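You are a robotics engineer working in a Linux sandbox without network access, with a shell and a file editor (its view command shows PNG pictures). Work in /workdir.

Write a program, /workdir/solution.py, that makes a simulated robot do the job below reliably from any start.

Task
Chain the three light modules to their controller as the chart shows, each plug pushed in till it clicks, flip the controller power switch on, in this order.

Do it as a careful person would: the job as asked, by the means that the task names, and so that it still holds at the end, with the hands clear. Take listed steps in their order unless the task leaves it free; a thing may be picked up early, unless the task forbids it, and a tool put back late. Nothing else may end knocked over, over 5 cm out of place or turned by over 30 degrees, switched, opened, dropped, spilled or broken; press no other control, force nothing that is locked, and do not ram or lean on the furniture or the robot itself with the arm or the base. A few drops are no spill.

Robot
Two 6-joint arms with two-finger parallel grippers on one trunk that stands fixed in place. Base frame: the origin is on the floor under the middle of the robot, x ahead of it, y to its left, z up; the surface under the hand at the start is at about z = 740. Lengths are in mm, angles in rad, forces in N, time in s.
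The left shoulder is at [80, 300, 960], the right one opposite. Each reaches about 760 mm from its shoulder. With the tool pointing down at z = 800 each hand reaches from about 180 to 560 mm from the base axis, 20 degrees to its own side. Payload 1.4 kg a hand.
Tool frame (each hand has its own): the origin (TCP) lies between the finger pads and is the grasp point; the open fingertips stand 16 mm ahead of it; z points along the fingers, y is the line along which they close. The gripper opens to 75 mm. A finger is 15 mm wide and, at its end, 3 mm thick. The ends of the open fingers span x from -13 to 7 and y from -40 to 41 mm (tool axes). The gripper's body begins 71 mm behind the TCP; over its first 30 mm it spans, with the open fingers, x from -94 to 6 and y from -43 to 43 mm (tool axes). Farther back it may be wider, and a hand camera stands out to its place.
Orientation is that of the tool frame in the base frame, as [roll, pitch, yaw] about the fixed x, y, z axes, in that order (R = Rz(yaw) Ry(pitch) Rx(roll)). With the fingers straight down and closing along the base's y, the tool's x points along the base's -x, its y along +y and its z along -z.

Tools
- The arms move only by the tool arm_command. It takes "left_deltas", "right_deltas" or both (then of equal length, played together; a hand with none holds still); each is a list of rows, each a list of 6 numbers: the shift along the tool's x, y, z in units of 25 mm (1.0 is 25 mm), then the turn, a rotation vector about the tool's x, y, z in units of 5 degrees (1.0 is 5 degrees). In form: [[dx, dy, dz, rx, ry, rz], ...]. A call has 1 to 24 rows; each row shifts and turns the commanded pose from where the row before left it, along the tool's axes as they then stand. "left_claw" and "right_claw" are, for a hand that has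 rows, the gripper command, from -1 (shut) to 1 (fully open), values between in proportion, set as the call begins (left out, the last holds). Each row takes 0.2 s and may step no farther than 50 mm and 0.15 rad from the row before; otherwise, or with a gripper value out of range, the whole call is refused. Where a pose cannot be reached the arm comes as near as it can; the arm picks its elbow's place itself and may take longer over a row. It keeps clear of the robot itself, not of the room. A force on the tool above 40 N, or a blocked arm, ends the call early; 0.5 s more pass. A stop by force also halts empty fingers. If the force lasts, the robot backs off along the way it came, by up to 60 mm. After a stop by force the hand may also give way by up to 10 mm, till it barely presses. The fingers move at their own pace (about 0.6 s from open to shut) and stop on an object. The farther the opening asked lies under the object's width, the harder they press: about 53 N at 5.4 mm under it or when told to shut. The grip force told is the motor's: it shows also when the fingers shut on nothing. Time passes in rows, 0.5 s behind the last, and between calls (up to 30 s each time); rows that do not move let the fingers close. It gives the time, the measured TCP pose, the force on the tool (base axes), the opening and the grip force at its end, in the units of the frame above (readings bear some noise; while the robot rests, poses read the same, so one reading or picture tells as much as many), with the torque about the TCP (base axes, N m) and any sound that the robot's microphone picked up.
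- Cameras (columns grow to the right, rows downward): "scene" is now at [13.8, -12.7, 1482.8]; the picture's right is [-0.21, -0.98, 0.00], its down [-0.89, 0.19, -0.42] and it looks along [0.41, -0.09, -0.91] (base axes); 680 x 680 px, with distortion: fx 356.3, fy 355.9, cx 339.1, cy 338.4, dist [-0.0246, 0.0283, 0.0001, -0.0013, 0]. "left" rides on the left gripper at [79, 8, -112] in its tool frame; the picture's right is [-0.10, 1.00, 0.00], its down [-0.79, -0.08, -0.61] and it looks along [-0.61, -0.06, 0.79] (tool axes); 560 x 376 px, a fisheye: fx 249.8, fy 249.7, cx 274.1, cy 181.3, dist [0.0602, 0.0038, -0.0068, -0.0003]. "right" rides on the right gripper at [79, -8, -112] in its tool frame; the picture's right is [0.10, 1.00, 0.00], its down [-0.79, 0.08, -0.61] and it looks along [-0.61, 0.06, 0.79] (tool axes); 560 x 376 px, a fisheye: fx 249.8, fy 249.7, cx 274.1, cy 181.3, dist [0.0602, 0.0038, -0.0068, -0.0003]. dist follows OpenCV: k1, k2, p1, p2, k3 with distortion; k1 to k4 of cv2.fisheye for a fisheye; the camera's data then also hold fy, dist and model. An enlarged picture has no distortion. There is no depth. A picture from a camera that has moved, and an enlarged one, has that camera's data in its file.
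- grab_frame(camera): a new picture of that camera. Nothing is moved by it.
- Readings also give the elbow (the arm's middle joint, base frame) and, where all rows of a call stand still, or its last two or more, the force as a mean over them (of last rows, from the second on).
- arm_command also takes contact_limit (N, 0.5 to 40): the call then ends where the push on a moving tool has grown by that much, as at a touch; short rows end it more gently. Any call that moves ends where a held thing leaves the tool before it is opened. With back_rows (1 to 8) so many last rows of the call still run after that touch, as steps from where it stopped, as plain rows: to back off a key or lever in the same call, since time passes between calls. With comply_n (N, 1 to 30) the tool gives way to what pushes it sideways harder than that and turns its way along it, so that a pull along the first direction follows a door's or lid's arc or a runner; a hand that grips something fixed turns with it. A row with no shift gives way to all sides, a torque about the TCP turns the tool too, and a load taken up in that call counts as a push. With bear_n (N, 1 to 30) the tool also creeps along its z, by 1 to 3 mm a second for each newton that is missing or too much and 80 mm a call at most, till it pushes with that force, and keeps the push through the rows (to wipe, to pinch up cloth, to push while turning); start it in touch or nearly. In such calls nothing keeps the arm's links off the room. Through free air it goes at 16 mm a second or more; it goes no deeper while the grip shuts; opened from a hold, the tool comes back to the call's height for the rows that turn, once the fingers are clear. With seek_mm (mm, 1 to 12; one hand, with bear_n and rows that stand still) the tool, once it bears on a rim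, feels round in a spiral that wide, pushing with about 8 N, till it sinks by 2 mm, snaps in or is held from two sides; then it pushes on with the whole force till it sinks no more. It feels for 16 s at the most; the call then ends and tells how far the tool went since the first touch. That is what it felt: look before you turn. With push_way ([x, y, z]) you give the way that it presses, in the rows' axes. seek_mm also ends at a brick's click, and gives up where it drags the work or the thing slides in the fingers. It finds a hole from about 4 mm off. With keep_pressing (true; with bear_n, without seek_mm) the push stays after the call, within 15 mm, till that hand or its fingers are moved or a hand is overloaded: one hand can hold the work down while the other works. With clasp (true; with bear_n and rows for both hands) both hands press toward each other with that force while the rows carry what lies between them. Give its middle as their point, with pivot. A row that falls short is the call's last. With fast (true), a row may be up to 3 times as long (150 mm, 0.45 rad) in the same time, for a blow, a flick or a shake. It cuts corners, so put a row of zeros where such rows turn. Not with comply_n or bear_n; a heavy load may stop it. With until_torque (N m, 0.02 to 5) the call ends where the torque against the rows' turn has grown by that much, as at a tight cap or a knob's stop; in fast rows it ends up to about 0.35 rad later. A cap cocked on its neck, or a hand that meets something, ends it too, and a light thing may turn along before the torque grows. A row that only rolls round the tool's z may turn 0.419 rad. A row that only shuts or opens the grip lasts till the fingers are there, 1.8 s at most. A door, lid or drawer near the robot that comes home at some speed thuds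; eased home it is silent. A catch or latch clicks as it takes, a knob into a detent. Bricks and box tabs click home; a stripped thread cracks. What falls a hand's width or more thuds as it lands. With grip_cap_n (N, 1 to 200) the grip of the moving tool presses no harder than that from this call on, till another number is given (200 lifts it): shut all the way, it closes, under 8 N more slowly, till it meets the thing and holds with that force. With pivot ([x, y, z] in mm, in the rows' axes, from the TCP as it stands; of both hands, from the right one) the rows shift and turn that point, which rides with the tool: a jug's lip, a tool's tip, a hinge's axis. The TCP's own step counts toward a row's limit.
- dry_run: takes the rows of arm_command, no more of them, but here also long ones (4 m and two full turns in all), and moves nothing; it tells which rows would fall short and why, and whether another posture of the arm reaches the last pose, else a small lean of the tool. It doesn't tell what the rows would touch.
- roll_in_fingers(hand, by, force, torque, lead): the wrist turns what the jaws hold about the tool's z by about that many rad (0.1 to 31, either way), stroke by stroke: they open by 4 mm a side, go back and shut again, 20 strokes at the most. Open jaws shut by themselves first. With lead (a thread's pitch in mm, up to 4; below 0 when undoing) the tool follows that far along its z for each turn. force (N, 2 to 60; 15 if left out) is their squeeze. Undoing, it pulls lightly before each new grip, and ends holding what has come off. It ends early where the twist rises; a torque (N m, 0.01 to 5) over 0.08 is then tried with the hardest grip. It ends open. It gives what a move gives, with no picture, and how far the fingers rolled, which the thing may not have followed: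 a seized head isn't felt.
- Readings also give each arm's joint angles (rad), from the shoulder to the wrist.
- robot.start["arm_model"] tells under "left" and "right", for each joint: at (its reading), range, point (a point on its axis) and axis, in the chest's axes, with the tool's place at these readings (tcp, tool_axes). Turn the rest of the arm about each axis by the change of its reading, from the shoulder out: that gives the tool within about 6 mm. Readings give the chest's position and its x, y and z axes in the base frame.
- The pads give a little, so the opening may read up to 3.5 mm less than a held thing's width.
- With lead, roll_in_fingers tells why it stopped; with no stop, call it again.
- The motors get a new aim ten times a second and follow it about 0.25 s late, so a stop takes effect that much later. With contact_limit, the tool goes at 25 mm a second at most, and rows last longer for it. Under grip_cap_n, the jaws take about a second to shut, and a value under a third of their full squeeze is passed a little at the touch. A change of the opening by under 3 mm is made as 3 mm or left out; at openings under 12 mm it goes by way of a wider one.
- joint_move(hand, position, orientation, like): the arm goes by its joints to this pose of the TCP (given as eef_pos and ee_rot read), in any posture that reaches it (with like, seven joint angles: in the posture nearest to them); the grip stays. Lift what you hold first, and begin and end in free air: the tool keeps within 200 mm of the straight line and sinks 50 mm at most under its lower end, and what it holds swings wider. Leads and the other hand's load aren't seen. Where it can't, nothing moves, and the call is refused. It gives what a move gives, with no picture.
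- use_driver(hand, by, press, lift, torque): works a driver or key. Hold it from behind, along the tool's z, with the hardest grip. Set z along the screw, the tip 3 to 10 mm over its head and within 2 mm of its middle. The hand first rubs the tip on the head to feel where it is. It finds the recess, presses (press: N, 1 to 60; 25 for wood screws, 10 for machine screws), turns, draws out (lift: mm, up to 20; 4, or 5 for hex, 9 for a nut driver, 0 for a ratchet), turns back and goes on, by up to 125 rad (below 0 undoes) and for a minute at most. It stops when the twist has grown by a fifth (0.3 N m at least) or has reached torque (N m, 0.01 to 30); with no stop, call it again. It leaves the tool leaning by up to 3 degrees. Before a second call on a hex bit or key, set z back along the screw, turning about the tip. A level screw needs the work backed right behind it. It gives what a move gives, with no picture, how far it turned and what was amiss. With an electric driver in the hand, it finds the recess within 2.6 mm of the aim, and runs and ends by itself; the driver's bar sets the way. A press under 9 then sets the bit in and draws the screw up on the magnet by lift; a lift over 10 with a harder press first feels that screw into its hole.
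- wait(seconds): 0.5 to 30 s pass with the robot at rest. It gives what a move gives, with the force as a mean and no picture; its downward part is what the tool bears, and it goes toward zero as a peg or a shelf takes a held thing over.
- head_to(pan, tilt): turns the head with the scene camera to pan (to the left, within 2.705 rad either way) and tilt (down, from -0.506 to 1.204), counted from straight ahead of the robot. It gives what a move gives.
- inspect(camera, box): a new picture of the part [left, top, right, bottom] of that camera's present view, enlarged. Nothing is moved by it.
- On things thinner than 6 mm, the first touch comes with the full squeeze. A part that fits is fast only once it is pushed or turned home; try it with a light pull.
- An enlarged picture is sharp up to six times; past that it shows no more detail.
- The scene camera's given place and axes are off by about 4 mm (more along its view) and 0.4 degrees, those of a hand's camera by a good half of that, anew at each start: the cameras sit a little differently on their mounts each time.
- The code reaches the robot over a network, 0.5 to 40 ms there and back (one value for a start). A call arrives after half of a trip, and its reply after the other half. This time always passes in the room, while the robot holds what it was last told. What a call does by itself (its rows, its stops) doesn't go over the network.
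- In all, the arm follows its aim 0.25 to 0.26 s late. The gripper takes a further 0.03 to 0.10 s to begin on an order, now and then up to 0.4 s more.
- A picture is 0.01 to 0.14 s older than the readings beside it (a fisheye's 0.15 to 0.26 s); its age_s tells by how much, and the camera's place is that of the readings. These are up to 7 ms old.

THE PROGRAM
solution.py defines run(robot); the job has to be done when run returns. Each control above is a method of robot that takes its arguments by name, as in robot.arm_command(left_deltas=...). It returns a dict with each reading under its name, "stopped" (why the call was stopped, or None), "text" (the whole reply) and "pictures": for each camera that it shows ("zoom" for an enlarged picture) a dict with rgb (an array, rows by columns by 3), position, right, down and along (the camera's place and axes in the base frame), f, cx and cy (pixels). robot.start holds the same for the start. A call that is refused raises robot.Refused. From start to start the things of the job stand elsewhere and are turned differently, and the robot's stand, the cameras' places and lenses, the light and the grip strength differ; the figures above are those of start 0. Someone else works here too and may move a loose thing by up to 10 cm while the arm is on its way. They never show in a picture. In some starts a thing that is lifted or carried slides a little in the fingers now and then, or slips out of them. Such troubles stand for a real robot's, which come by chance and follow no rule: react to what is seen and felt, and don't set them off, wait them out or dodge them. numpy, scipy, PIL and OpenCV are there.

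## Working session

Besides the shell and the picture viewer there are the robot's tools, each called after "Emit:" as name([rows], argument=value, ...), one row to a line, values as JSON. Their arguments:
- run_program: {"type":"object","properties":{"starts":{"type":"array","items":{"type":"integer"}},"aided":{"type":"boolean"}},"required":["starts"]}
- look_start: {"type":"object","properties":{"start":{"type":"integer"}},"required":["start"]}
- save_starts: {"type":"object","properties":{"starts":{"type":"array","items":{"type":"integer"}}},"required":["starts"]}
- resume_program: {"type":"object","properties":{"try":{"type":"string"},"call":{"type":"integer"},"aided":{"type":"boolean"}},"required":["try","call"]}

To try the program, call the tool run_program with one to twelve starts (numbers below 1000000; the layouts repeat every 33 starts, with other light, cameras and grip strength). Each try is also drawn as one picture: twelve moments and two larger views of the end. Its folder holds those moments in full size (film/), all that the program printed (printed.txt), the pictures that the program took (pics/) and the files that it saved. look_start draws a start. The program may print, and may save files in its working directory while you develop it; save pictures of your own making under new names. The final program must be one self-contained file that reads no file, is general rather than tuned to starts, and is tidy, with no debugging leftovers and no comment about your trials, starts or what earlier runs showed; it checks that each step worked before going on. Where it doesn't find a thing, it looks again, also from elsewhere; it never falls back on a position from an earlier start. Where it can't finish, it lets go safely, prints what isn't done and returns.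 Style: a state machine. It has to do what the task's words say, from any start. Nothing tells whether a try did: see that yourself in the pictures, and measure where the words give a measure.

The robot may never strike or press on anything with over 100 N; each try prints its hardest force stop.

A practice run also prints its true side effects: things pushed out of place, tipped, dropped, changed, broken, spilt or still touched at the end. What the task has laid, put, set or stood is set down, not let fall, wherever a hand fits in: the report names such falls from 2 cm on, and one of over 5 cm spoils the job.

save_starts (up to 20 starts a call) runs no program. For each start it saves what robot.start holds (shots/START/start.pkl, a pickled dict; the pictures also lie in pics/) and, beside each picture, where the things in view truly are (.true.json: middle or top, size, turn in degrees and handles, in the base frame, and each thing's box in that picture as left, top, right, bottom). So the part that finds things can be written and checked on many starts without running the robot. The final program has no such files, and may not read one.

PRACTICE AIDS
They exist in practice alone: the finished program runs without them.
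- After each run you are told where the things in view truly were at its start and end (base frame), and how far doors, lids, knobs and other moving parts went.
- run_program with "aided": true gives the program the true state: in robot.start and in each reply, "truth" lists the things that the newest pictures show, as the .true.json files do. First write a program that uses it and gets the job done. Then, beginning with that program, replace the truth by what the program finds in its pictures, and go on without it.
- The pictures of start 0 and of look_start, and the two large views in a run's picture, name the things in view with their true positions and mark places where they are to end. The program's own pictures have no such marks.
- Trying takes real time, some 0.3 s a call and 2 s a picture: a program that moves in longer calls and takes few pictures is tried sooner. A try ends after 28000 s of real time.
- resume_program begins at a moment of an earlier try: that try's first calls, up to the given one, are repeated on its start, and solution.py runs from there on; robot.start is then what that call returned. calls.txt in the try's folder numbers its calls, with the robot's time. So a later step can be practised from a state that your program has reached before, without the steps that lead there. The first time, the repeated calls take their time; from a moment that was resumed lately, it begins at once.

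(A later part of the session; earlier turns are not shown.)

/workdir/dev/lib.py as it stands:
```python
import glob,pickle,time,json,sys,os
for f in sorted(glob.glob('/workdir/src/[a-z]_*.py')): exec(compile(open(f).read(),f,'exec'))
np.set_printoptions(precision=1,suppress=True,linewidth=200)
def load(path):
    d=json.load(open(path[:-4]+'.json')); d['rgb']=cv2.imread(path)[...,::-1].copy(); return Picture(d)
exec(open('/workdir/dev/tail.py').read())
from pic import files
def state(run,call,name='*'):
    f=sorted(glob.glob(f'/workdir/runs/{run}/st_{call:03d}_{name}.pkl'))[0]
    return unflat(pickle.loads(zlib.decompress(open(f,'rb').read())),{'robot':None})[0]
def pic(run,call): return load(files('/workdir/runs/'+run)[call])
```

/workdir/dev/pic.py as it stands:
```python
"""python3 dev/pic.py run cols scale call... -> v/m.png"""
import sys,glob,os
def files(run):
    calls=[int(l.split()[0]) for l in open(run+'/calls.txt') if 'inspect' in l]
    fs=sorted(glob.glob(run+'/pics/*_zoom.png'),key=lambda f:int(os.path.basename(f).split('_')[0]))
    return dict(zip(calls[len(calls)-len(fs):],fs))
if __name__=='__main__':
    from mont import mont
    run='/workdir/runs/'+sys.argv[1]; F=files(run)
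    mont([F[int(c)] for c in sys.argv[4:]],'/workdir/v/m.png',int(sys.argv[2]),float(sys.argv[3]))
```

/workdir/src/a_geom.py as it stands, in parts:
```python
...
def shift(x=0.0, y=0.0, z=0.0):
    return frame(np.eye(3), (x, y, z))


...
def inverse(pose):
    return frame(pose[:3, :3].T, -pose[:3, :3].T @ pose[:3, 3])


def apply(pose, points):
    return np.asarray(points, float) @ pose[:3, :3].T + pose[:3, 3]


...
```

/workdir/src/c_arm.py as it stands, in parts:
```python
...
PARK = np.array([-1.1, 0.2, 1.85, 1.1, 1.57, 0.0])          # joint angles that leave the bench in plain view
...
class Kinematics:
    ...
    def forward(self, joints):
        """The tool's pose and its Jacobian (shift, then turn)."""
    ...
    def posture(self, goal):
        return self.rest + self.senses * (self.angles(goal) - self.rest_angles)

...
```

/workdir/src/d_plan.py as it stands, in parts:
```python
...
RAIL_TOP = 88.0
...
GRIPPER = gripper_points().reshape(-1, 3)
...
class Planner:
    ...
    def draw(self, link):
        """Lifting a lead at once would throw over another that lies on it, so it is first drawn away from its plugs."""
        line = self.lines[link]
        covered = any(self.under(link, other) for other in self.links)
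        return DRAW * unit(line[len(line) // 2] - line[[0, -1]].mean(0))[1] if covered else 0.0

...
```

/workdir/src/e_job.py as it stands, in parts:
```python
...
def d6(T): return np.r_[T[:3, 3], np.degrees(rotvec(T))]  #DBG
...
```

Emit:
run_program(starts=[145,147,149,153,163], aided=true)

```text
start 145: the program ran to its end; ended at 0 s after 0 calls; force stops 0; side effects: none; picture: runs/034_start145/film.png
truly, at the start (base frame, mm): yellow patch lead middle [329.0, -143.0, 744.0]; yellow plug middle [353.0, -39.0, 747.0], turned -36.0 degrees; yellow plug middle [403.0, -87.0, 747.0], turned -21.0 degrees; blue patch lead middle [358.0, -229.0, 744.0]; blue plug middle [417.0, -321.0, 747.0], turned -175.0 degrees; blue plug middle [315.0, -322.0, 747.0], turned -173.0 degrees; red patch lead middle [413.0, 2.0, 749.0]; red plug middle [364.0, 47.0, 747.0], turned 16.0 degrees; red plug middle [460.0, 74.0, 747.0], turned 16.0 degrees; controller power switch middle [555.0, 170.0, 819.0], turned to -7.0 degrees (shut -7.0, open 7.0)
truly, at the end (base frame, mm): yellow patch lead middle [329.0, -143.0, 744.0]; yellow plug middle [353.0, -39.0, 747.0], turned -36.0 degrees; yellow plug middle [403.0, -87.0, 747.0], turned -21.0 degrees; blue patch lead middle [358.0, -229.0, 744.0]; blue plug middle [417.0, -321.0, 747.0], turned -175.0 degrees; blue plug middle [315.0, -322.0, 747.0], turned -173.0 degrees; red patch lead middle [413.0, 2.0, 749.0]; red plug middle [364.0, 47.0, 747.0], turned 16.0 degrees; red plug middle [460.0, 74.0, 747.0], turned 16.0 degrees; controller power switch middle [555.0, 170.0, 819.0], turned to -7.0 degrees (shut -7.0, open 7.0)
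truly, parts that move: controller power switch turns from -7 (shut) to 7 (open) degrees: -7 at the start, -7 to -7 on the way, -7 at the end

start 147: the program ran to its end; ended at 0 s after 0 calls; force stops 0; side effects: none; picture: runs/034_start147/film.png
truly, at the start (base frame, mm): yellow patch lead middle [369.0, -181.0, 744.0]; yellow plug middle [337.0, -80.0, 747.0], turned -10.0 degrees; yellow plug middle [436.0, -98.0, 747.0], turned -11.0 degrees; blue patch lead middle [392.0, -266.0, 744.0]; blue plug middle [427.0, -366.0, 747.0], turned 172.0 degrees; blue plug middle [328.0, -352.0, 747.0], turned 171.0 degrees; red patch lead middle [441.0, 15.0, 743.0]; red plug middle [379.0, 101.0, 747.0], turned 8.0 degrees; red plug middle [478.0, 115.0, 747.0], turned 8.0 degrees; controller power switch middle [555.0, 170.0, 819.0], turned to -7.0 degrees (shut -7.0, open 7.0); wiring chart middle [811.0, -122.0, 873.0], turned -88.0 degrees
truly, at the end (base frame, mm): yellow patch lead middle [369.0, -181.0, 744.0]; yellow plug middle [337.0, -80.0, 747.0], turned -10.0 degrees; yellow plug middle [436.0, -98.0, 747.0], turned -11.0 degrees; blue patch lead middle [392.0, -266.0, 744.0]; blue plug middle [427.0, -366.0, 747.0], turned 172.0 degrees; blue plug middle [328.0, -352.0, 747.0], turned 171.0 degrees; red patch lead middle [441.0, 15.0, 743.0]; red plug middle [379.0, 101.0, 747.0], turned 8.0 degrees; red plug middle [478.0, 115.0, 747.0], turned 8.0 degrees; controller power switch middle [555.0, 170.0, 819.0], turned to -7.0 degrees (shut -7.0, open 7.0); wiring chart middle [811.0, -122.0, 873.0], turned -88.0 degrees
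truly, parts that move: controller power switch turns from -7 (shut) to 7 (open) degrees: -7 at the start, -7 to -7 on the way, -7 at the end

start 149: the program ran to its end; ended at 0 s after 0 calls; force stops 0; side effects: none; picture: runs/034_start149/film.png
truly, at the start (base frame, mm): yellow patch lead middle [396.0, -158.0, 745.0]; yellow plug middle [356.0, -61.0, 747.0], turned -8.0 degrees; yellow plug middle [458.0, -69.0, 747.0], turned -6.0 degrees; blue patch lead middle [383.0, -196.0, 745.0]; blue plug middle [454.0, -273.0, 747.0], turned -164.0 degrees; blue plug middle [369.0, -298.0, 747.0], turned -159.0 degrees; red patch lead middle [367.0, 29.0, 743.0]; red plug middle [324.0, 126.0, 747.0], turned -5.0 degrees; red plug middle [424.0, 118.0, 747.0], turned -5.0 degrees; controller power switch middle [555.0, 220.0, 819.0], turned to -7.0 degrees (shut -7.0, open 7.0); wiring chart middle [817.0, -146.0, 873.0], turned -92.0 degrees
truly, at the end (base frame, mm): yellow patch lead middle [396.0, -158.0, 745.0]; yellow plug middle [356.0, -61.0, 747.0], turned -8.0 degrees; yellow plug middle [458.0, -69.0, 747.0], turned -6.0 degrees; blue patch lead middle [383.0, -196.0, 745.0]; blue plug middle [454.0, -273.0, 747.0], turned -164.0 degrees; blue plug middle [369.0, -298.0, 747.0], turned -159.0 degrees; red patch lead middle [367.0, 29.0, 743.0]; red plug middle [324.0, 126.0, 747.0], turned -5.0 degrees; red plug middle [424.0, 118.0, 747.0], turned -5.0 degrees; controller power switch middle [555.0, 220.0, 819.0], turned to -7.0 degrees (shut -7.0, open 7.0); wiring chart middle [817.0, -146.0, 873.0], turned -92.0 degrees
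truly, parts that move: controller power switch turns from -7 (shut) to 7 (open) degrees: -7 at the start, -7 to -7 on the way, -7 at the end

start 153: the program ran to its end; ended at 0 s after 0 calls; force stops 0; side effects: none; picture: runs/034_start153/film.png
truly, at the start (base frame, mm): yellow patch lead middle [476.0, -207.0, 745.0]; yellow plug middle [447.0, -114.0, 748.0], turned -14.0 degrees; yellow plug middle [527.0, -114.0, 747.0], turned -2.0 degrees; blue patch lead middle [392.0, -251.0, 744.0]; blue plug middle [445.0, -328.0, 748.0], turned -180.0 degrees; blue plug middle [379.0, -355.0, 747.0], turned -158.0 degrees; red patch lead middle [445.0, 0.0, 743.0]; red plug middle [417.0, 103.0, 747.0], turned -13.0 degrees; red plug middle [515.0, 80.0, 747.0], turned -13.0 degrees; controller power switch middle [605.0, 170.0, 819.0], turned to -7.0 degrees (shut -7.0, open 7.0)
truly, at the end (base frame, mm): yellow patch lead middle [476.0, -207.0, 745.0]; yellow plug middle [447.0, -114.0, 748.0], turned -14.0 degrees; yellow plug middle [527.0, -114.0, 747.0], turned -2.0 degrees; blue patch lead middle [392.0, -251.0, 744.0]; blue plug middle [445.0, -328.0, 748.0], turned -180.0 degrees; blue plug middle [379.0, -355.0, 747.0], turned -158.0 degrees; red patch lead middle [445.0, 0.0, 743.0]; red plug middle [417.0, 103.0, 747.0], turned -13.0 degrees; red plug middle [515.0, 80.0, 747.0], turned -13.0 degrees; controller power switch middle [605.0, 170.0, 819.0], turned to -7.0 degrees (shut -7.0, open 7.0)
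truly, parts that move: controller power switch turns from -7 (shut) to 7 (open) degrees: -7 at the start, -7 to -7 on the way, -7 at the end

start 163: the program ran to its end; ended at 0 s after 0 calls; force stops 0; side effects: none; picture: runs/034_start163/film.png
truly, at the start (base frame, mm): yellow patch lead middle [446.0, -207.0, 744.0]; yellow plug middle [379.0, -125.0, 748.0], turned 11.0 degrees; yellow plug middle [478.0, -105.0, 747.0], turned 10.0 degrees; blue patch lead middle [426.0, -216.0, 744.0]; blue plug middle [482.0, -307.0, 748.0], turned -176.0 degrees; blue plug middle [382.0, -312.0, 747.0], turned -176.0 degrees; red patch lead middle [463.0, 145.0, 743.0]; red plug middle [421.0, 243.0, 747.0], turned -5.0 degrees; red plug middle [521.0, 234.0, 747.0], turned -5.0 degrees; controller power switch middle [605.0, 170.0, 819.0], turned to -7.0 degrees (shut -7.0, open 7.0)
truly, at the end (base frame, mm): yellow patch lead middle [446.0, -207.0, 744.0]; yellow plug middle [379.0, -125.0, 748.0], turned 11.0 degrees; yellow plug middle [478.0, -105.0, 747.0], turned 10.0 degrees; blue patch lead middle [426.0, -216.0, 744.0]; blue plug middle [482.0, -307.0, 748.0], turned -176.0 degrees; blue plug middle [382.0, -312.0, 747.0], turned -176.0 degrees; red patch lead middle [463.0, 145.0, 743.0]; red plug middle [421.0, 243.0, 747.0], turned -5.0 degrees; red plug middle [521.0, 234.0, 747.0], turned -5.0 degrees; controller power switch middle [605.0, 170.0, 819.0], turned to -7.0 degrees (shut -7.0, open 7.0)
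truly, parts that move: controller power switch turns from -7 (shut) to 7 (open) degrees: -7 at the start, -7 to -7 on the way, -7 at the end
```

```bash
cd /workdir && head -c 1500 runs/034_start145/printed.txt; tail -22 solution.py
```

```text
ORIENT 0
CRASH Traceback (most recent call last):
  File "solution.py", line 1446, in run
    experiment(job)
    ~~~~~~~~~~^^^^^
  File "solution.py", line 1464, in experiment
    job.work()
    ~~~~~~~~^^
  File "solution.py", line 1121, in work
    dump(self, state)  #DBG
    ~~~~^^^^^^^^^^^^^
  File "solution.py", line 1436, in dump
    open('st_%03d_%s.pkl' % (job.robot.calls, state.name), 'wb').write(zlib.compress(pickle.dumps(flat([job, state], {}))))
                                                                                     ~~~~~~~~~~~~^^^^^^^^^^^^^^^^^^^^^^^^
AttributeError: Can't get local object 'experiment.<locals>.carry'

                                                                                                                                                                                                                                                                                                                                                                                                                                                                                                                                                                                                                                                                                                                                                                                                                                                                                           robot.calls = RESUME[0]
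            job, state = unflat(pickle.loads(zlib.decompress(base64.b64decode(RESUME[1]))), {'robot': robot}); job.resumed = state
        else: job = Job(robot)
        experiment(job)
    except Exception:
        import traceback; print('CRASH', traceback.format_exc())
    print(' ' * 3000)
def experiment(job):
    plain = job.carry
    shots = []
    def carry():
        hand, c = job.hand, job.plan
        if not c.hold.draw or len(c.lift) < 2: return plain()
        y = c.hold.point[1]
        def z():
            shots.append(job.zoom(apply(job.bench, cuboid((-260, 0), (y - 230, y + 230), (0, 60)))).rgb[100:460]); cv2.imwrite('draw.png', np.hstack(shots)[..., ::-1])
        for p in (c.lift[0], between(c.lift[0], c.lift[1], .5), c.lift[1], between(c.lift[1], c.lift[2], .5), c.lift[2]):
            hand.line(p, step=15); z()
        c.lift = c.lift[-1:]; plain(); job.survey()
    job.carry = carry
    job.pick = lambda: None
    job.work()
```

```bash
cd /workdir && sed -i 's/    job.carry = carry/    Job.carry = lambda s: carry()/; s/    job.pick = lambda: None/    Job.pick = lambda s: None/' dev/x34.py && ./mk exp dev/x34.py
```

```text
1464 solution.py
```

Emit:
run_program(starts=[145,147,149,153,163], aided=true)

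```text
start 145: the program ran to its end; ended at 102 s after 67 calls; force stops 0; side effects: none; picture: runs/035_start145/film.png
truly, at the start (base frame, mm): yellow patch lead middle [329.0, -143.0, 744.0]; yellow plug middle [353.0, -39.0, 747.0], turned -36.0 degrees; yellow plug middle [403.0, -87.0, 747.0], turned -21.0 degrees; blue patch lead middle [358.0, -229.0, 744.0]; blue plug middle [417.0, -321.0, 747.0], turned -175.0 degrees; blue plug middle [315.0, -322.0, 747.0], turned -173.0 degrees; red patch lead middle [413.0, 2.0, 749.0]; red plug middle [364.0, 47.0, 747.0], turned 16.0 degrees; red plug middle [460.0, 74.0, 747.0], turned 16.0 degrees; controller power switch middle [555.0, 170.0, 819.0], turned to -7.0 degrees (shut -7.0, open 7.0)
truly, at the end (base frame, mm): yellow patch lead middle [329.0, 59.0, 743.0]; yellow plug middle [399.0, 138.0, 747.0], turned -78.0 degrees; yellow plug middle [437.0, 29.0, 747.0], turned -76.0 degrees; blue patch lead middle [356.0, -333.0, 747.0]; blue plug middle [437.0, -348.0, 748.0], turned 101.0 degrees; blue plug middle [429.0, -382.0, 748.0], turned 36.0 degrees; red patch lead middle [314.0, -601.0, 749.0]; red plug middle [346.0, -546.0, 747.0], turned -57.0 degrees; red plug middle [385.0, -603.0, 747.0], turned -38.0 degrees; controller power switch middle [555.0, 170.0, 819.0], turned to -7.0 degrees (shut -7.0, open 7.0)
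truly, parts that move: controller power switch turns from -7 (shut) to 7 (open) degrees: -7 at the start, -7 to -7 on the way, -7 at the end

start 147: the program ran to its end; ended at 121 s after 86 calls; force stops 0; side effects: none; picture: runs/035_start147/film.png
truly, at the start (base frame, mm): yellow patch lead middle [369.0, -181.0, 744.0]; yellow plug middle [337.0, -80.0, 747.0], turned -10.0 degrees; yellow plug middle [436.0, -98.0, 747.0], turned -11.0 degrees; blue patch lead middle [392.0, -266.0, 744.0]; blue plug middle [427.0, -366.0, 747.0], turned 172.0 degrees; blue plug middle [328.0, -352.0, 747.0], turned 171.0 degrees; red patch lead middle [441.0, 15.0, 743.0]; red plug middle [379.0, 101.0, 747.0], turned 8.0 degrees; red plug middle [478.0, 115.0, 747.0], turned 8.0 degrees; controller power switch middle [555.0, 170.0, 819.0], turned to -7.0 degrees (shut -7.0, open 7.0); wiring chart middle [811.0, -122.0, 873.0], turned -88.0 degrees
truly, at the end (base frame, mm): yellow patch lead middle [329.0, -31.0, 743.0]; yellow plug middle [411.0, 40.0, 747.0], turned -82.0 degrees; yellow plug middle [430.0, -82.0, 747.0], turned -87.0 degrees; blue patch lead middle [345.0, -302.0, 743.0]; blue plug middle [423.0, -371.0, 747.0], turned -161.0 degrees; blue plug middle [329.0, -409.0, 747.0], turned -161.0 degrees; red patch lead middle [343.0, -496.0, 743.0]; red plug middle [419.0, -451.0, 747.0], turned -100.0 degrees; red plug middle [434.0, -483.0, 747.0], turned -50.0 degrees; controller power switch middle [555.0, 170.0, 819.0], turned to -7.0 degrees (shut -7.0, open 7.0)
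truly, parts that move: controller power switch turns from -7 (shut) to 7 (open) degrees: -7 at the start, -7 to -7 on the way, -7 at the end

start 149: the program ran to its end; ended at 96 s after 65 calls; force stops 0; side effects: none; picture: runs/035_start149/film.png
truly, at the start (base frame, mm): yellow patch lead middle [396.0, -158.0, 745.0]; yellow plug middle [356.0, -61.0, 747.0], turned -8.0 degrees; yellow plug middle [458.0, -69.0, 747.0], turned -6.0 degrees; blue patch lead middle [383.0, -196.0, 745.0]; blue plug middle [454.0, -273.0, 747.0], turned -164.0 degrees; blue plug middle [369.0, -298.0, 747.0], turned -159.0 degrees; red patch lead middle [367.0, 29.0, 743.0]; red plug middle [324.0, 126.0, 747.0], turned -5.0 degrees; red plug middle [424.0, 118.0, 747.0], turned -5.0 degrees; controller power switch middle [555.0, 220.0, 819.0], turned to -7.0 degrees (shut -7.0, open 7.0); wiring chart middle [817.0, -146.0, 873.0], turned -92.0 degrees
truly, at the end (base frame, mm): yellow patch lead middle [351.0, 32.0, 743.0]; yellow plug middle [414.0, 118.0, 747.0], turned -66.0 degrees; yellow plug middle [455.0, 31.0, 747.0], turned -59.0 degrees; blue patch lead middle [425.0, -219.0, 743.0]; blue plug middle [460.0, -320.0, 747.0], turned 173.0 degrees; blue plug middle [373.0, -304.0, 747.0], turned 179.0 degrees; red patch lead middle [351.0, -493.0, 743.0]; red plug middle [446.0, -447.0, 747.0], turned -96.0 degrees; red plug middle [440.0, -559.0, 747.0], turned -97.0 degrees; controller power switch middle [555.0, 220.0, 819.0], turned to -7.0 degrees (shut -7.0, open 7.0)
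truly, parts that move: controller power switch turns from -7 (shut) to 7 (open) degrees: -7 at the start, -7 to -7 on the way, -7 at the end

start 153: the program ran to its end; ended at 97 s after 65 calls; force stops 0; side effects: none; picture: runs/035_start153/film.png
truly, at the start (base frame, mm): yellow patch lead middle [476.0, -207.0, 745.0]; yellow plug middle [447.0, -114.0, 748.0], turned -14.0 degrees; yellow plug middle [527.0, -114.0, 747.0], turned -2.0 degrees; blue patch lead middle [392.0, -251.0, 744.0]; blue plug middle [445.0, -328.0, 748.0], turned -180.0 degrees; blue plug middle [379.0, -355.0, 747.0], turned -158.0 degrees; red patch lead middle [445.0, 0.0, 743.0]; red plug middle [417.0, 103.0, 747.0], turned -13.0 degrees; red plug middle [515.0, 80.0, 747.0], turned -13.0 degrees; controller power switch middle [605.0, 170.0, 819.0], turned to -7.0 degrees (shut -7.0, open 7.0)
truly, at the end (base frame, mm): yellow patch lead middle [389.0, 5.0, 743.0]; yellow plug middle [432.0, 101.0, 747.0], turned -54.0 degrees; yellow plug middle [492.0, 25.0, 747.0], turned -48.0 degrees; blue patch lead middle [442.0, -362.0, 743.0]; blue plug middle [405.0, -450.0, 747.0], turned 126.0 degrees; blue plug middle [346.0, -406.0, 747.0], turned 140.0 degrees; red patch lead middle [393.0, -540.0, 743.0]; red plug middle [468.0, -449.0, 747.0], turned -68.0 degrees; red plug middle [496.0, -585.0, 747.0], turned -81.0 degrees; controller power switch middle [605.0, 170.0, 819.0], turned to -7.0 degrees (shut -7.0, open 7.0)
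truly, parts that move: controller power switch turns from -7 (shut) to 7 (open) degrees: -7 at the start, -7 to -7 on the way, -7 at the end

start 163: the program ran to its end; ended at 68 s after 64 calls; force stops 1, the hardest at 40 N; side effects: none; picture: runs/035_start163/film.png
truly, at the start (base frame, mm): yellow patch lead middle [446.0, -207.0, 744.0]; yellow plug middle [379.0, -125.0, 748.0], turned 11.0 degrees; yellow plug middle [478.0, -105.0, 747.0], turned 10.0 degrees; blue patch lead middle [426.0, -216.0, 744.0]; blue plug middle [482.0, -307.0, 748.0], turned -176.0 degrees; blue plug middle [382.0, -312.0, 747.0], turned -176.0 degrees; red patch lead middle [463.0, 145.0, 743.0]; red plug middle [421.0, 243.0, 747.0], turned -5.0 degrees; red plug middle [521.0, 234.0, 747.0], turned -5.0 degrees; controller power switch middle [605.0, 170.0, 819.0], turned to -7.0 degrees (shut -7.0, open 7.0)
truly, at the end (base frame, mm): yellow patch lead middle [446.0, -207.0, 744.0]; yellow plug middle [379.0, -125.0, 748.0], turned 11.0 degrees; yellow plug middle [478.0, -105.0, 747.0], turned 10.0 degrees; blue patch lead middle [426.0, -216.0, 744.0]; blue plug middle [482.0, -307.0, 748.0], turned -176.0 degrees; blue plug middle [382.0, -312.0, 747.0], turned -176.0 degrees; red patch lead middle [463.0, 145.0, 743.0]; red plug middle [421.0, 243.0, 747.0], turned -5.0 degrees; red plug middle [521.0, 234.0, 747.0], turned -5.0 degrees; controller power switch middle [605.0, 170.0, 819.0], turned to -7.0 degrees (shut -7.0, open 7.0); wiring chart middle [867.0, -97.0, 873.0], turned -90.0 degrees
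truly, parts that move: controller power switch turns from -7 (shut) to 7 (open) degrees: -7 at the start, -7 to -7 on the way, -7 at the end
```

```bash
cd /workdir && for s in 145 147 149 153 163; do echo == $s; grep -v "^ *$" runs/035_start$s/printed.txt | grep -v "cord gap" | cut -c1-190; done; python3 - <<'E'
import cv2,numpy as np
ims=[cv2.imread(f'/workdir/runs/035_start{s}/draw.png') for s in (145,147,149,153)]
cv2.imwrite('/workdir/v/m.png',cv2.resize(np.vstack(ims),None,fx=.58,fy=.58,interpolation=cv2.INTER_AREA))
E
```

```text
== 145
ORIENT 0
SURVEY 8
   [('y', [[-153, -152, 52], [-103, -200, 68]]), ('b', [[-88, -429, -84], [-189, -429, -80]]), ('r', [[-43, -39, 104], [-139, -66, 106]])] []
   red right at [ -92.2 -138. ] draw 0 facing 90 hang 205 lean 10 bank 25 cost 45 -> [ -17. -720.] 0
   cord [-5.  1.] 0.73 down [1.1 1.2 6.6] tilt 0.00 | #18 op2.7  
SURVEY 29
   [('y', [[-153, -152, 52], [-103, -204, 70]]), ('b', [[-88, -429, -84], [-189, -429, -80]]), ('r', [[-162, -659, 32], [-122, -717, 48]])] []
   yellow right at [-218.6 -285.9] draw -107 facing 23 hang 205 lean 0 bank 60 cost 50 -> [-17.  -57.5] 0
   cord [ 4. -4.] 0.66 down [-0.3 -2.2  9.5] tilt 0.08 | #42 op3.1  
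   [('y', [[-108, 28, 12], [-70, -82, 14]]), ('b', [[-70, -459, 8], [-76, -490, -56]]), ('r', [[-162, -659, 32], [-122, -717, 48]])] []
== 147
ORIENT 0
SURVEY 8
   [('y', [[-168, -194, 78], [-69, -212, 78]]), ('b', [[-176, -459, -98], [-78, -473, -98]]), ('r', [[-26, 1, 96], [-125, -12, 96]])] []
   red right at [ -76.1 -145.5] draw 0 facing 81 hang 205 lean 22 bank 0 cost 77 -> [ -17. -615.] 0
   cord [3. 4.] 1.0 down [ 1.3 -0.2  5.1] tilt 0.00 | #18 op2.2  
SURVEY 29
   [('y', [[-168, -194, 78], [-69, -212, 78]]), ('b', [[-176, -459, -98], [-77, -473, -98]]), ('r', [[-88, -561, -12], [-74, -595, 38]])] []
   yellow right at [-169.9 -328.1] draw -127 facing 42 hang 220 lean 0 bank 0 cost 59 -> [  0. -40.] 999
   cord [2. 1.] 0.81 down [-0.5  1.5  8.7] tilt 0.00 | #41 op2.8  
SURVEY 50
   [('y', [[-178, -231, 82], [-79, -245, 84]]), ('b', [[-78, -474, -96], [-171, -487, -94]]), ('r', [[-88, -561, -12], [-74, -595, 38]])] []
   yellow right at [-131.7 -378.8] draw -128 facing 97 hang 205 lean 10 bank 25 cost 117 -> [-44.  -57.5] 30
   cord [ 1. -2.] 0.92 down [1.1 1.5 7. ] tilt 0.00 | #61 op2.2  
   [('y', [[-96, -70, 8], [-77, -192, 2]]), ('b', [[-82, -479, -70], [-176, -516, -70]]), ('r', [[-88, -561, -12], [-74, -595, 38]])] []
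== 149
ORIENT 0
SURVEY 8
   [('y', [[-149, -224, 80], [-47, -233, 82]]), ('b', [[-51, -430, -74], [-136, -455, -68]]), ('r', [[-180, -37, 84], [-81, -45, 84]])] []
   red right at [-145.8 -182.8] draw 0 facing 84 hang 190 lean 0 bank 25 cost 37 -> [ -17. -650.] 0
   cord [-1.  8.] 0.86 down [ 0.5  1.7 -3.7] tilt 0.00 | #18 op1.9  
SURVEY 29
   [('y', [[-149, -225, 82], [-47, -233, 82]]), ('b', [[-51, -430, -74], [-136, -455, -68]]), ('r', [[-61, -607, -8], [-67, -718, -8]])] []
   yellow right at [-115.1 -370. ] draw -129 facing 87 hang 190 lean 0 bank 25 cost 52 -> [-44.  -57.5] 30
   cord [3. 5.] 0.85 down [-0.2  0.4 -2.5] tilt 0.00 | #40 op2.2  
   [('y', [[-93, -43, 24], [-52, -131, 30]]), ('b', [[-131, -461, -90], [-44, -477, -96]]), ('r', [[-61, -607, -8], [-67, -718, -8]])] []
== 153
ORIENT 0
SURVEY 8
   [('y', [[-108, -228, 76], [-27, -228, 86]]), ('b', [[-109, -435, -92], [-176, -463, -66]]), ('r', [[-138, -11, 76], [-41, -33, 76]])] []
   red right at [-125.  -159.9] draw 0 facing 76 hang 190 lean 0 bank 25 cost 7 -> [ -17. -650.] 0
   cord [  3. -11.] 0.93 down [ 1.7  5.  -0. ] tilt 0.00 | #18 op2.4  
SURVEY 29
   [('y', [[-108, -228, 76], [-27, -228, 86]]), ('b', [[-109, -435, -92], [-176, -463, -66]]), ('r', [[-90, -561, 20], [-62, -695, 6]])] []
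   yellow right at [ -84.1 -369. ] draw -129 facing 91 hang 190 lean 22 bank 25 cost 118 -> [-44.  -57.5] 30
   cord [-1. -6.] 0.86 down [1.4 2.3 4.1] tilt 0.00 | #40 op2.0  
   [('y', [[-125, -11, 36], [-65, -86, 42]]), ('b', [[-206, -513, -128], [-146, -558, -142]]), ('r', [[-89, -561, 20], [-63, -695, 6]])] []
== 163
ORIENT 0
SURVEY 8
   [('y', [[-75, -219, 98], [-174, -239, 100]]), ('b', [[-72, -414, -86], [-173, -419, -84]]), ('r', [[-134, 130, 84], [-34, 120, 84]])] []
   red right at [-115.3  -13.4] draw 0 facing 69 hang 205 lean -22 bank 25 cost 70 -> [ -17. -615.] 0
pinch: the cord is not where it was
RECOVER 15
ORIENT 17
SURVEY 24
   [('y', [[-75, -219, 98], [-174, -239, 100]]), ('b', [[-72, -414, -86], [-173, -419, -84]]), ('r', [[-134, 130, 84], [-34, 121, 84]])] []
   red right at [-114.5  -13.8] draw 0 facing 70 hang 205 lean -10 bank 25 cost 45 -> [ -17. -580.] 0
pinch: the cord is not where it was
RECOVER 31
ORIENT 33
orient: the modules are not in view
RECOVER 39
ORIENT 39
orient: the modules are not in view
RECOVER 44
ORIENT 44
orient: the modules are not in view
RECOVER 49
ORIENT 49
orient: the modules are not in view
RECOVER 54
ORIENT 54
orient: the modules are not in view
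RECOVER 59
ORIENT 59
orient: the modules are not in view
RECOVER 64
Not done: 2 of the yellow lead's plugs.
Not done: 2 of the blue lead's plugs.
Not done: 2 of the red lead's plugs.
Not done: the controller is not switched on.
```

View /workdir/v/m.png

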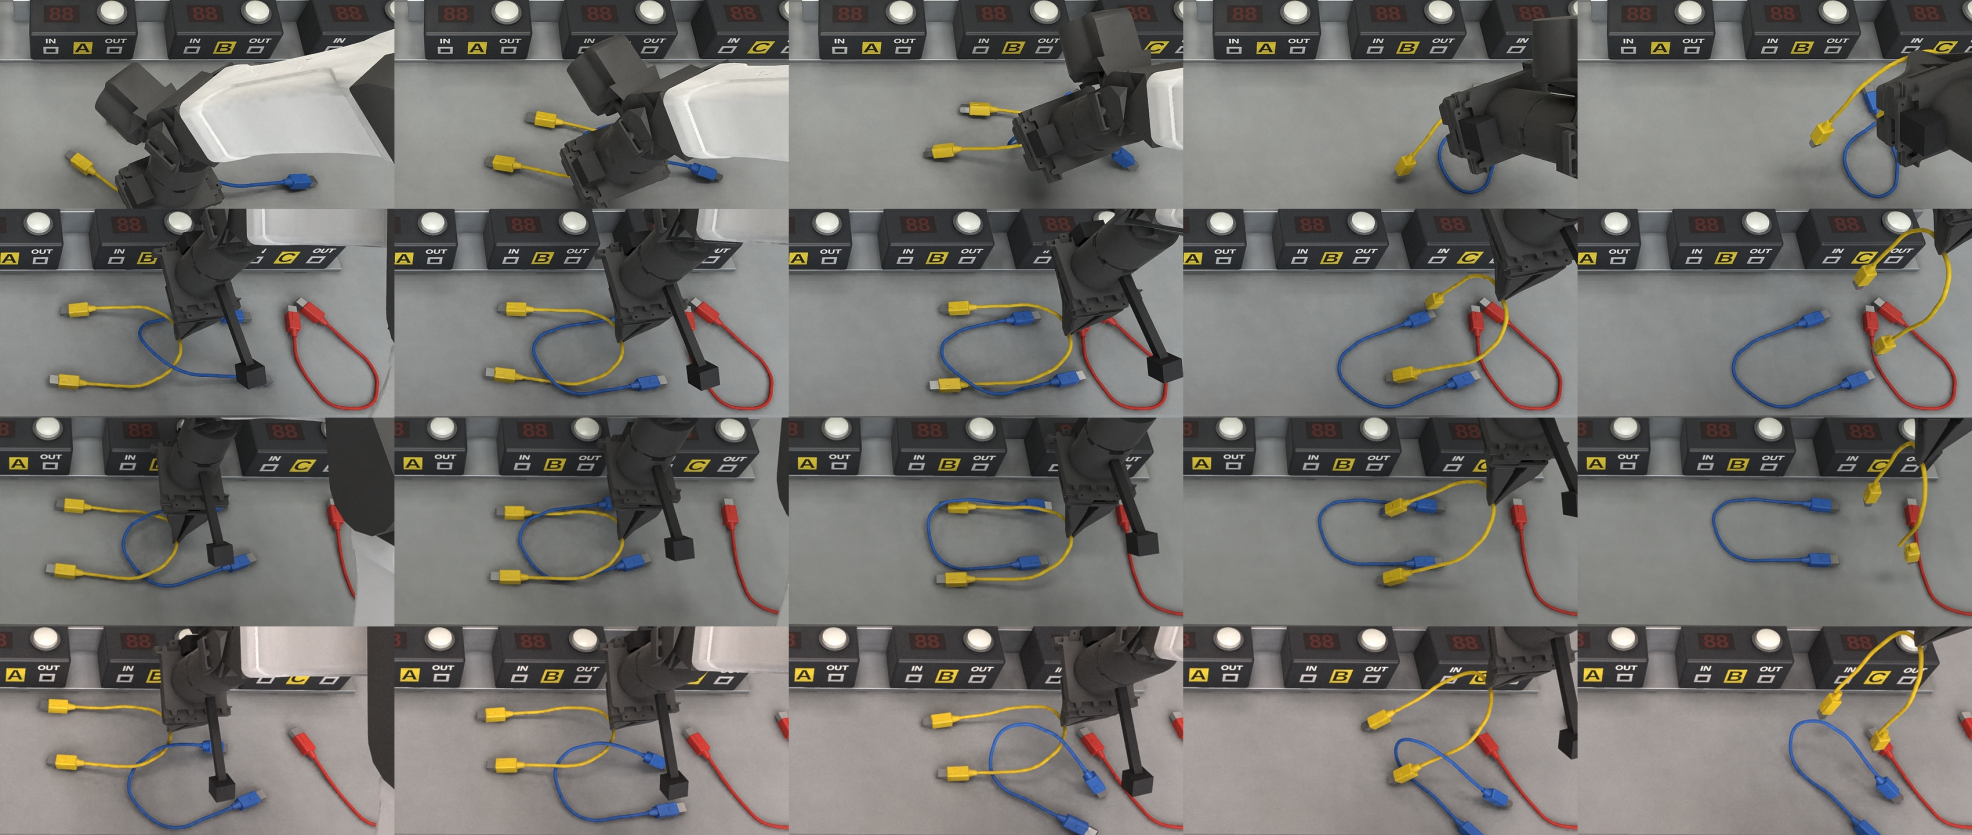

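```bash
cd /workdir && sed -n 10,40p runs/035_start163/calls.txt | cut -c1-200; cd dev; python3 pic.py 035_start163 4 0.7 14 30 36 37 38 42 43 44
```

```text
10 7.9 s inspect
11 7.9 s inspect
12 15.2 s arm_command
13 19.7 s arm_command
14 22.3 s arm_command
15 22.3 s inspect
16 23.7 s arm_command
17 26.1 s arm_command
18 31.4 s arm_command
19 36.0 s arm_command
20 37.2 s head_to
21 37.2 s grab_frame
22 37.3 s inspect
23 37.3 s inspect
24 37.4 s inspect
25 37.6 s inspect
26 37.6 s inspect
27 37.7 s inspect
28 44.8 s arm_command
29 49.0 s arm_command
30 51.4 s arm_command
31 51.4 s inspect
32 52.8 s arm_command
33 54.7 s arm_command
34 58.2 s arm_command
35 59.7 s head_to
36 59.7 s grab_frame
37 59.7 s inspect
38 59.8 s inspect
39 59.8 s inspect
40 61.2 s head_toTraceback (most recent call last):
  File "/workdir/dev/pic.py", line 10, in <module>
    mont([F[int(c)] for c in sys.argv[4:]],'/workdir/v/m.png',int(sys.argv[2]),float(sys.argv[3]))
          ~^^^^^^^^
KeyError: 14
```

View /workdir/runs/035_start163/film.png

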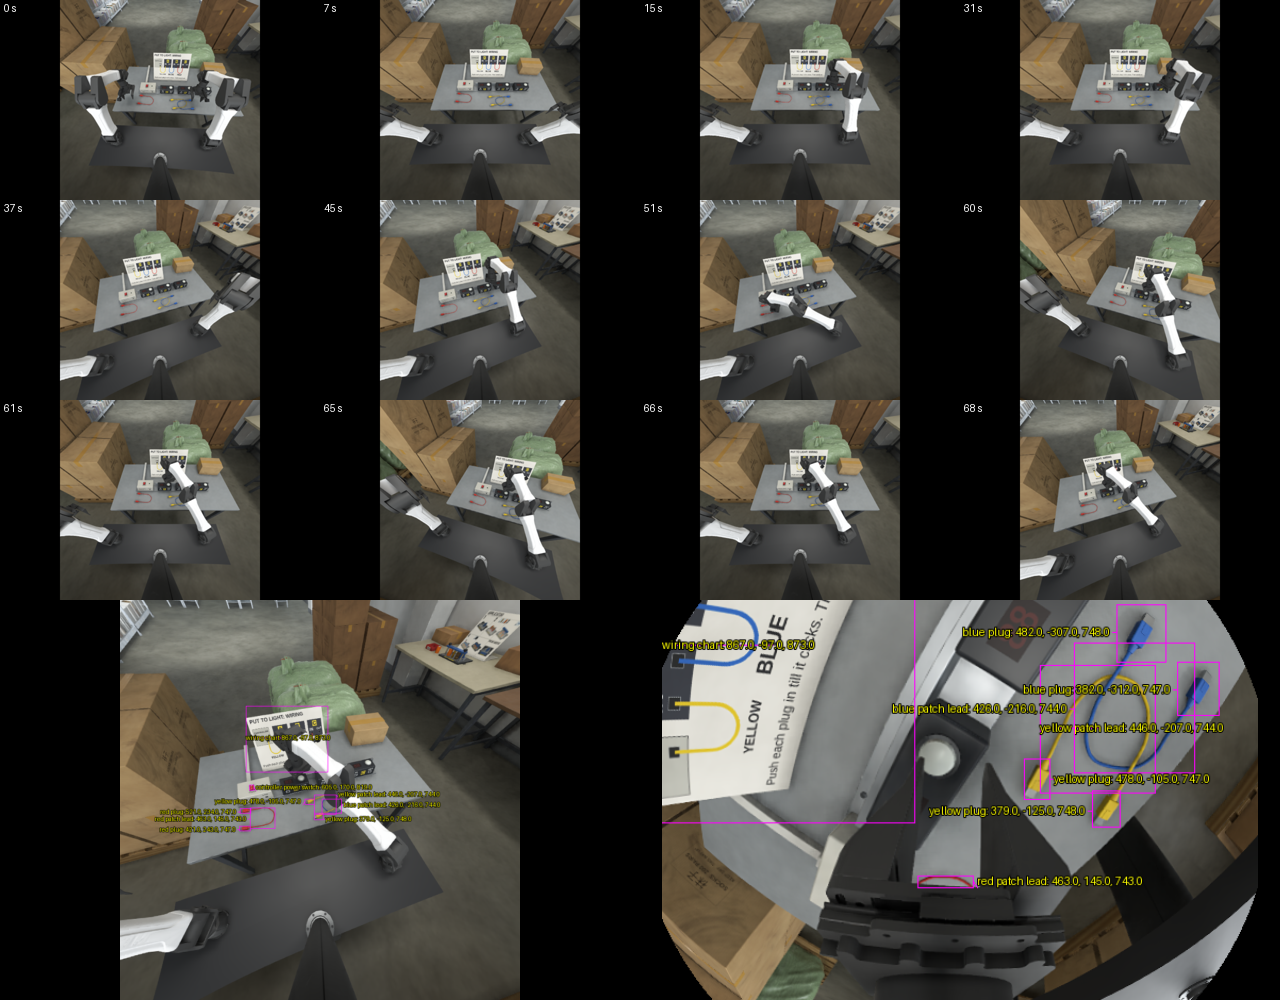

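```bash
cd /workdir/dev && ls ../runs/035_start163/st_* | xargs -n1 basename | tr '\n' ' '; cat > t15.py <<'E'
exec(open('lib.py').read())
np.set_printoptions(precision=2)
for c,n in ((11,'PINCH'),(15,'RECOVER'),(17,'ORIENT'),(24,'SURVEY'),(27,'PINCH'),(31,'RECOVER'),(33,'ORIENT'),(39,'RECOVER')):
    job=state('035_start163',c,n); h=job.hands[1]
    print(c,n,'q',h.joints,'pose',d6(h.pose)[:3],'aim-pose',d6(inverse(h.pose)@h.aim),'lag',d6(h.lag),h.reply['stopped'])
    print('    ',[l[:400] for l in h.reply['text'].splitlines() if 'reach' in l or 'stop' in l or 'short' in l])
    if n=='PINCH': print('   want',h.arm.posture(shift(z=110)@job.plan.grasp),h.arm.posture(job.plan.grasp))
print(h.arm.low,h.arm.high)
E
python3 t15.py;  python3 pic.py 035_start163 2 1 15 31
```

```text
st_000_ORIENT.pkl st_008_SURVEY.pkl st_011_PINCH.pkl st_015_RECOVER.pkl st_017_ORIENT.pkl st_024_SURVEY.pkl st_027_PINCH.pkl st_031_RECOVER.pkl st_033_ORIENT.pkl st_039_ORIENT.pkl st_039_RECOVER.pkl st_044_ORIENT.pkl st_044_RECOVER.pkl st_049_ORIENT.pkl st_049_RECOVER.pkl st_054_ORIENT.pkl st_054_RECOVER.pkl st_059_ORIENT.pkl st_059_RECOVER.pkl st_064_FINISH.pkl st_064_RECOVER.pkl 11 PINCH q [-1.1   0.21  1.84  1.1   1.58 -0.01] pose [ 184.2 -544.9  917.5] aim-pose [ 2.97  0.56 -1.51 -0.38 -0.03  0.94] lag [0. 0. 0. 0. 0. 0.] None
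     []
   want [ 0.98  1.13  0.69  1.23  1.94 -1.82] [ 0.98  1.26  0.87  0.92  1.94 -1.82]
15 RECOVER q [ 0.98  1.18  0.85  1.01  1.94 -1.81] pose [445.4  95.3 796. ] aim-pose [-3.12  0.83  6.21 -0.53  0.32 -0.82] lag [-3.12  0.83  6.21 -0.53  0.32 -0.82] None
     []
17 ORIENT q [ 1.    1.11  0.58  1.36  1.94 -1.8 ] pose [432.5 100.2 897. ] aim-pose [-1.96  0.93  5.12 -0.88  0.44 -0.23] lag [-3.12  0.83  6.21 -0.53  0.32 -0.82] None
     []
24 SURVEY q [-1.09  0.22  1.84  1.11  1.58 -0.01] pose [ 184.4 -543.6  917.9] aim-pose [ 1.92 -0.22 -1.1  -0.32 -0.55  0.94] lag [0. 0. 0. 0. 0. 0.] None
     []
27 PINCH q [-1.09  0.22  1.84  1.11  1.58 -0.01] pose [ 184.4 -543.6  917.9] aim-pose [ 1.92 -0.22 -1.1  -0.32 -0.55  0.94] lag [0. 0. 0. 0. 0. 0.] None
     []
   want [ 0.92  1.29  0.29  1.5   1.74 -1.89] [ 0.92  1.29  0.74  1.06  1.74 -1.89]
31 RECOVER q [ 0.92  1.22  0.7   1.18  1.73 -1.88] pose [444.5  88.4 793. ] aim-pose [-1.18 -4.38  4.34  0.41  0.51 -0.47] lag [-1.18 -4.38  4.34  0.41  0.51 -0.47] None
     ['stops so far: 1, the hardest at 40 N']
33 ORIENT q [ 0.93  1.22  0.33  1.32  1.73 -1.88] pose [466.5 128.  896. ] aim-pose [0. 0. 0. 0. 0. 0.] lag [-1.18 -4.38  4.34  0.41  0.51 -0.47] None
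     ['right hand out of reach, approached as far as the arm can: row 7 (row 7: joint 4 at its end (1 is at the shoulder); short by 8.0 mm and 0.0 rad)', 'stops so far: 1, the hardest at 40 N']
39 RECOVER q [ 0.5   1.04  0.55  1.32  1.78 -1.51] pose [ 575.1 -108.3  930.3] aim-pose [0. 0. 0. 0. 0. 0.] lag [0. 0. 0. 0. 0. 0.] None
     ['right hand out of reach, approached as far as the arm can: row 14 (row 14: joint 4 at its end (1 is at the shoulder); short by 22.0 mm and 0.07 rad)', 'stops so far: 1, the hardest at 40 N']
[-2.58 -1.54  0.52 -1.54  0.03 -2.06] [3.02 2.06 3.05 1.54 3.11 2.06]
```

View /workdir/v/m.png

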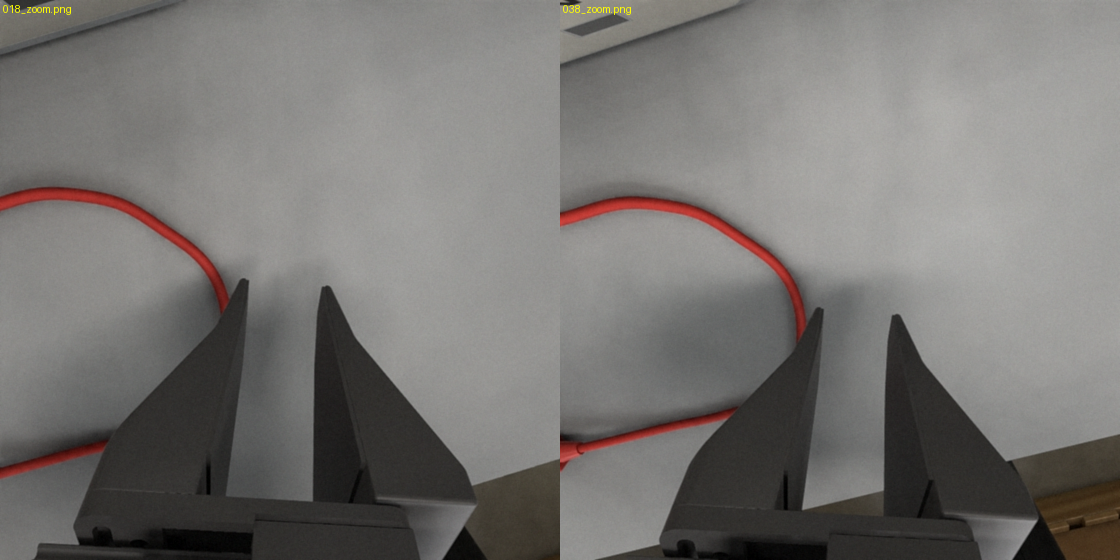

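```bash
cd /workdir/dev && cat > o16.py <<'E'
"""clearance of swings over the rail"""
exec(open('lib.py').read())
def clear(job,h,q,bump):
    c=[];lo=[]
    for part in np.linspace(0,1,60):
        j=PARK+(q-PARK)*(1-np.cos(np.pi*part))/2-np.eye(6)[1]*bump*np.sin(np.pi*part)
        P=apply(inverse(job.bench)@h.arm.forward(j)[0],GRIPPER); m=(P[:,0]>-10)&(P[:,1]>-660)&(P[:,1]<140)
        c.append(P[m,2].min()-RAIL_TOP if m.any() else 999); lo.append(P[:,2].min() if 0.1<part<0.9 else 999)
    return min(c),min(lo)
R=[]
for f in sorted(glob.glob('/workdir/runs/03[135]_*/st_*_PINCH.pkl')):
    run=f.split('/')[-2]; c=int(os.path.basename(f)[3:6]); job=state(run,c,'PINCH'); h=job.hand
    r=[*clear(job,h,h.arm.posture(shift(z=110)@job.plan.grasp),0),*clear(job,h,h.arm.posture(shift(z=70)@job.plan.grasp),0.25)]
    R.append(r)
    if r[0]<30 or r[2]<30 or '163' in run: print(run,c,np.round(r))
print(np.min(R,0),len(R))
E
python3 o16.py
```

```text
031_start102 34 [ 27. 112.  42. 116.]
031_start105 11 [ 29. 111.  63. 115.]
033_start103 169 [ 28. 113.  19. 109.]
035_start163 11 [ 94. 113. 108. 114.]
035_start163 27 [ 50. 113. 109. 114.]
[ 27.1 109.4  18.5  89.2] 81
```

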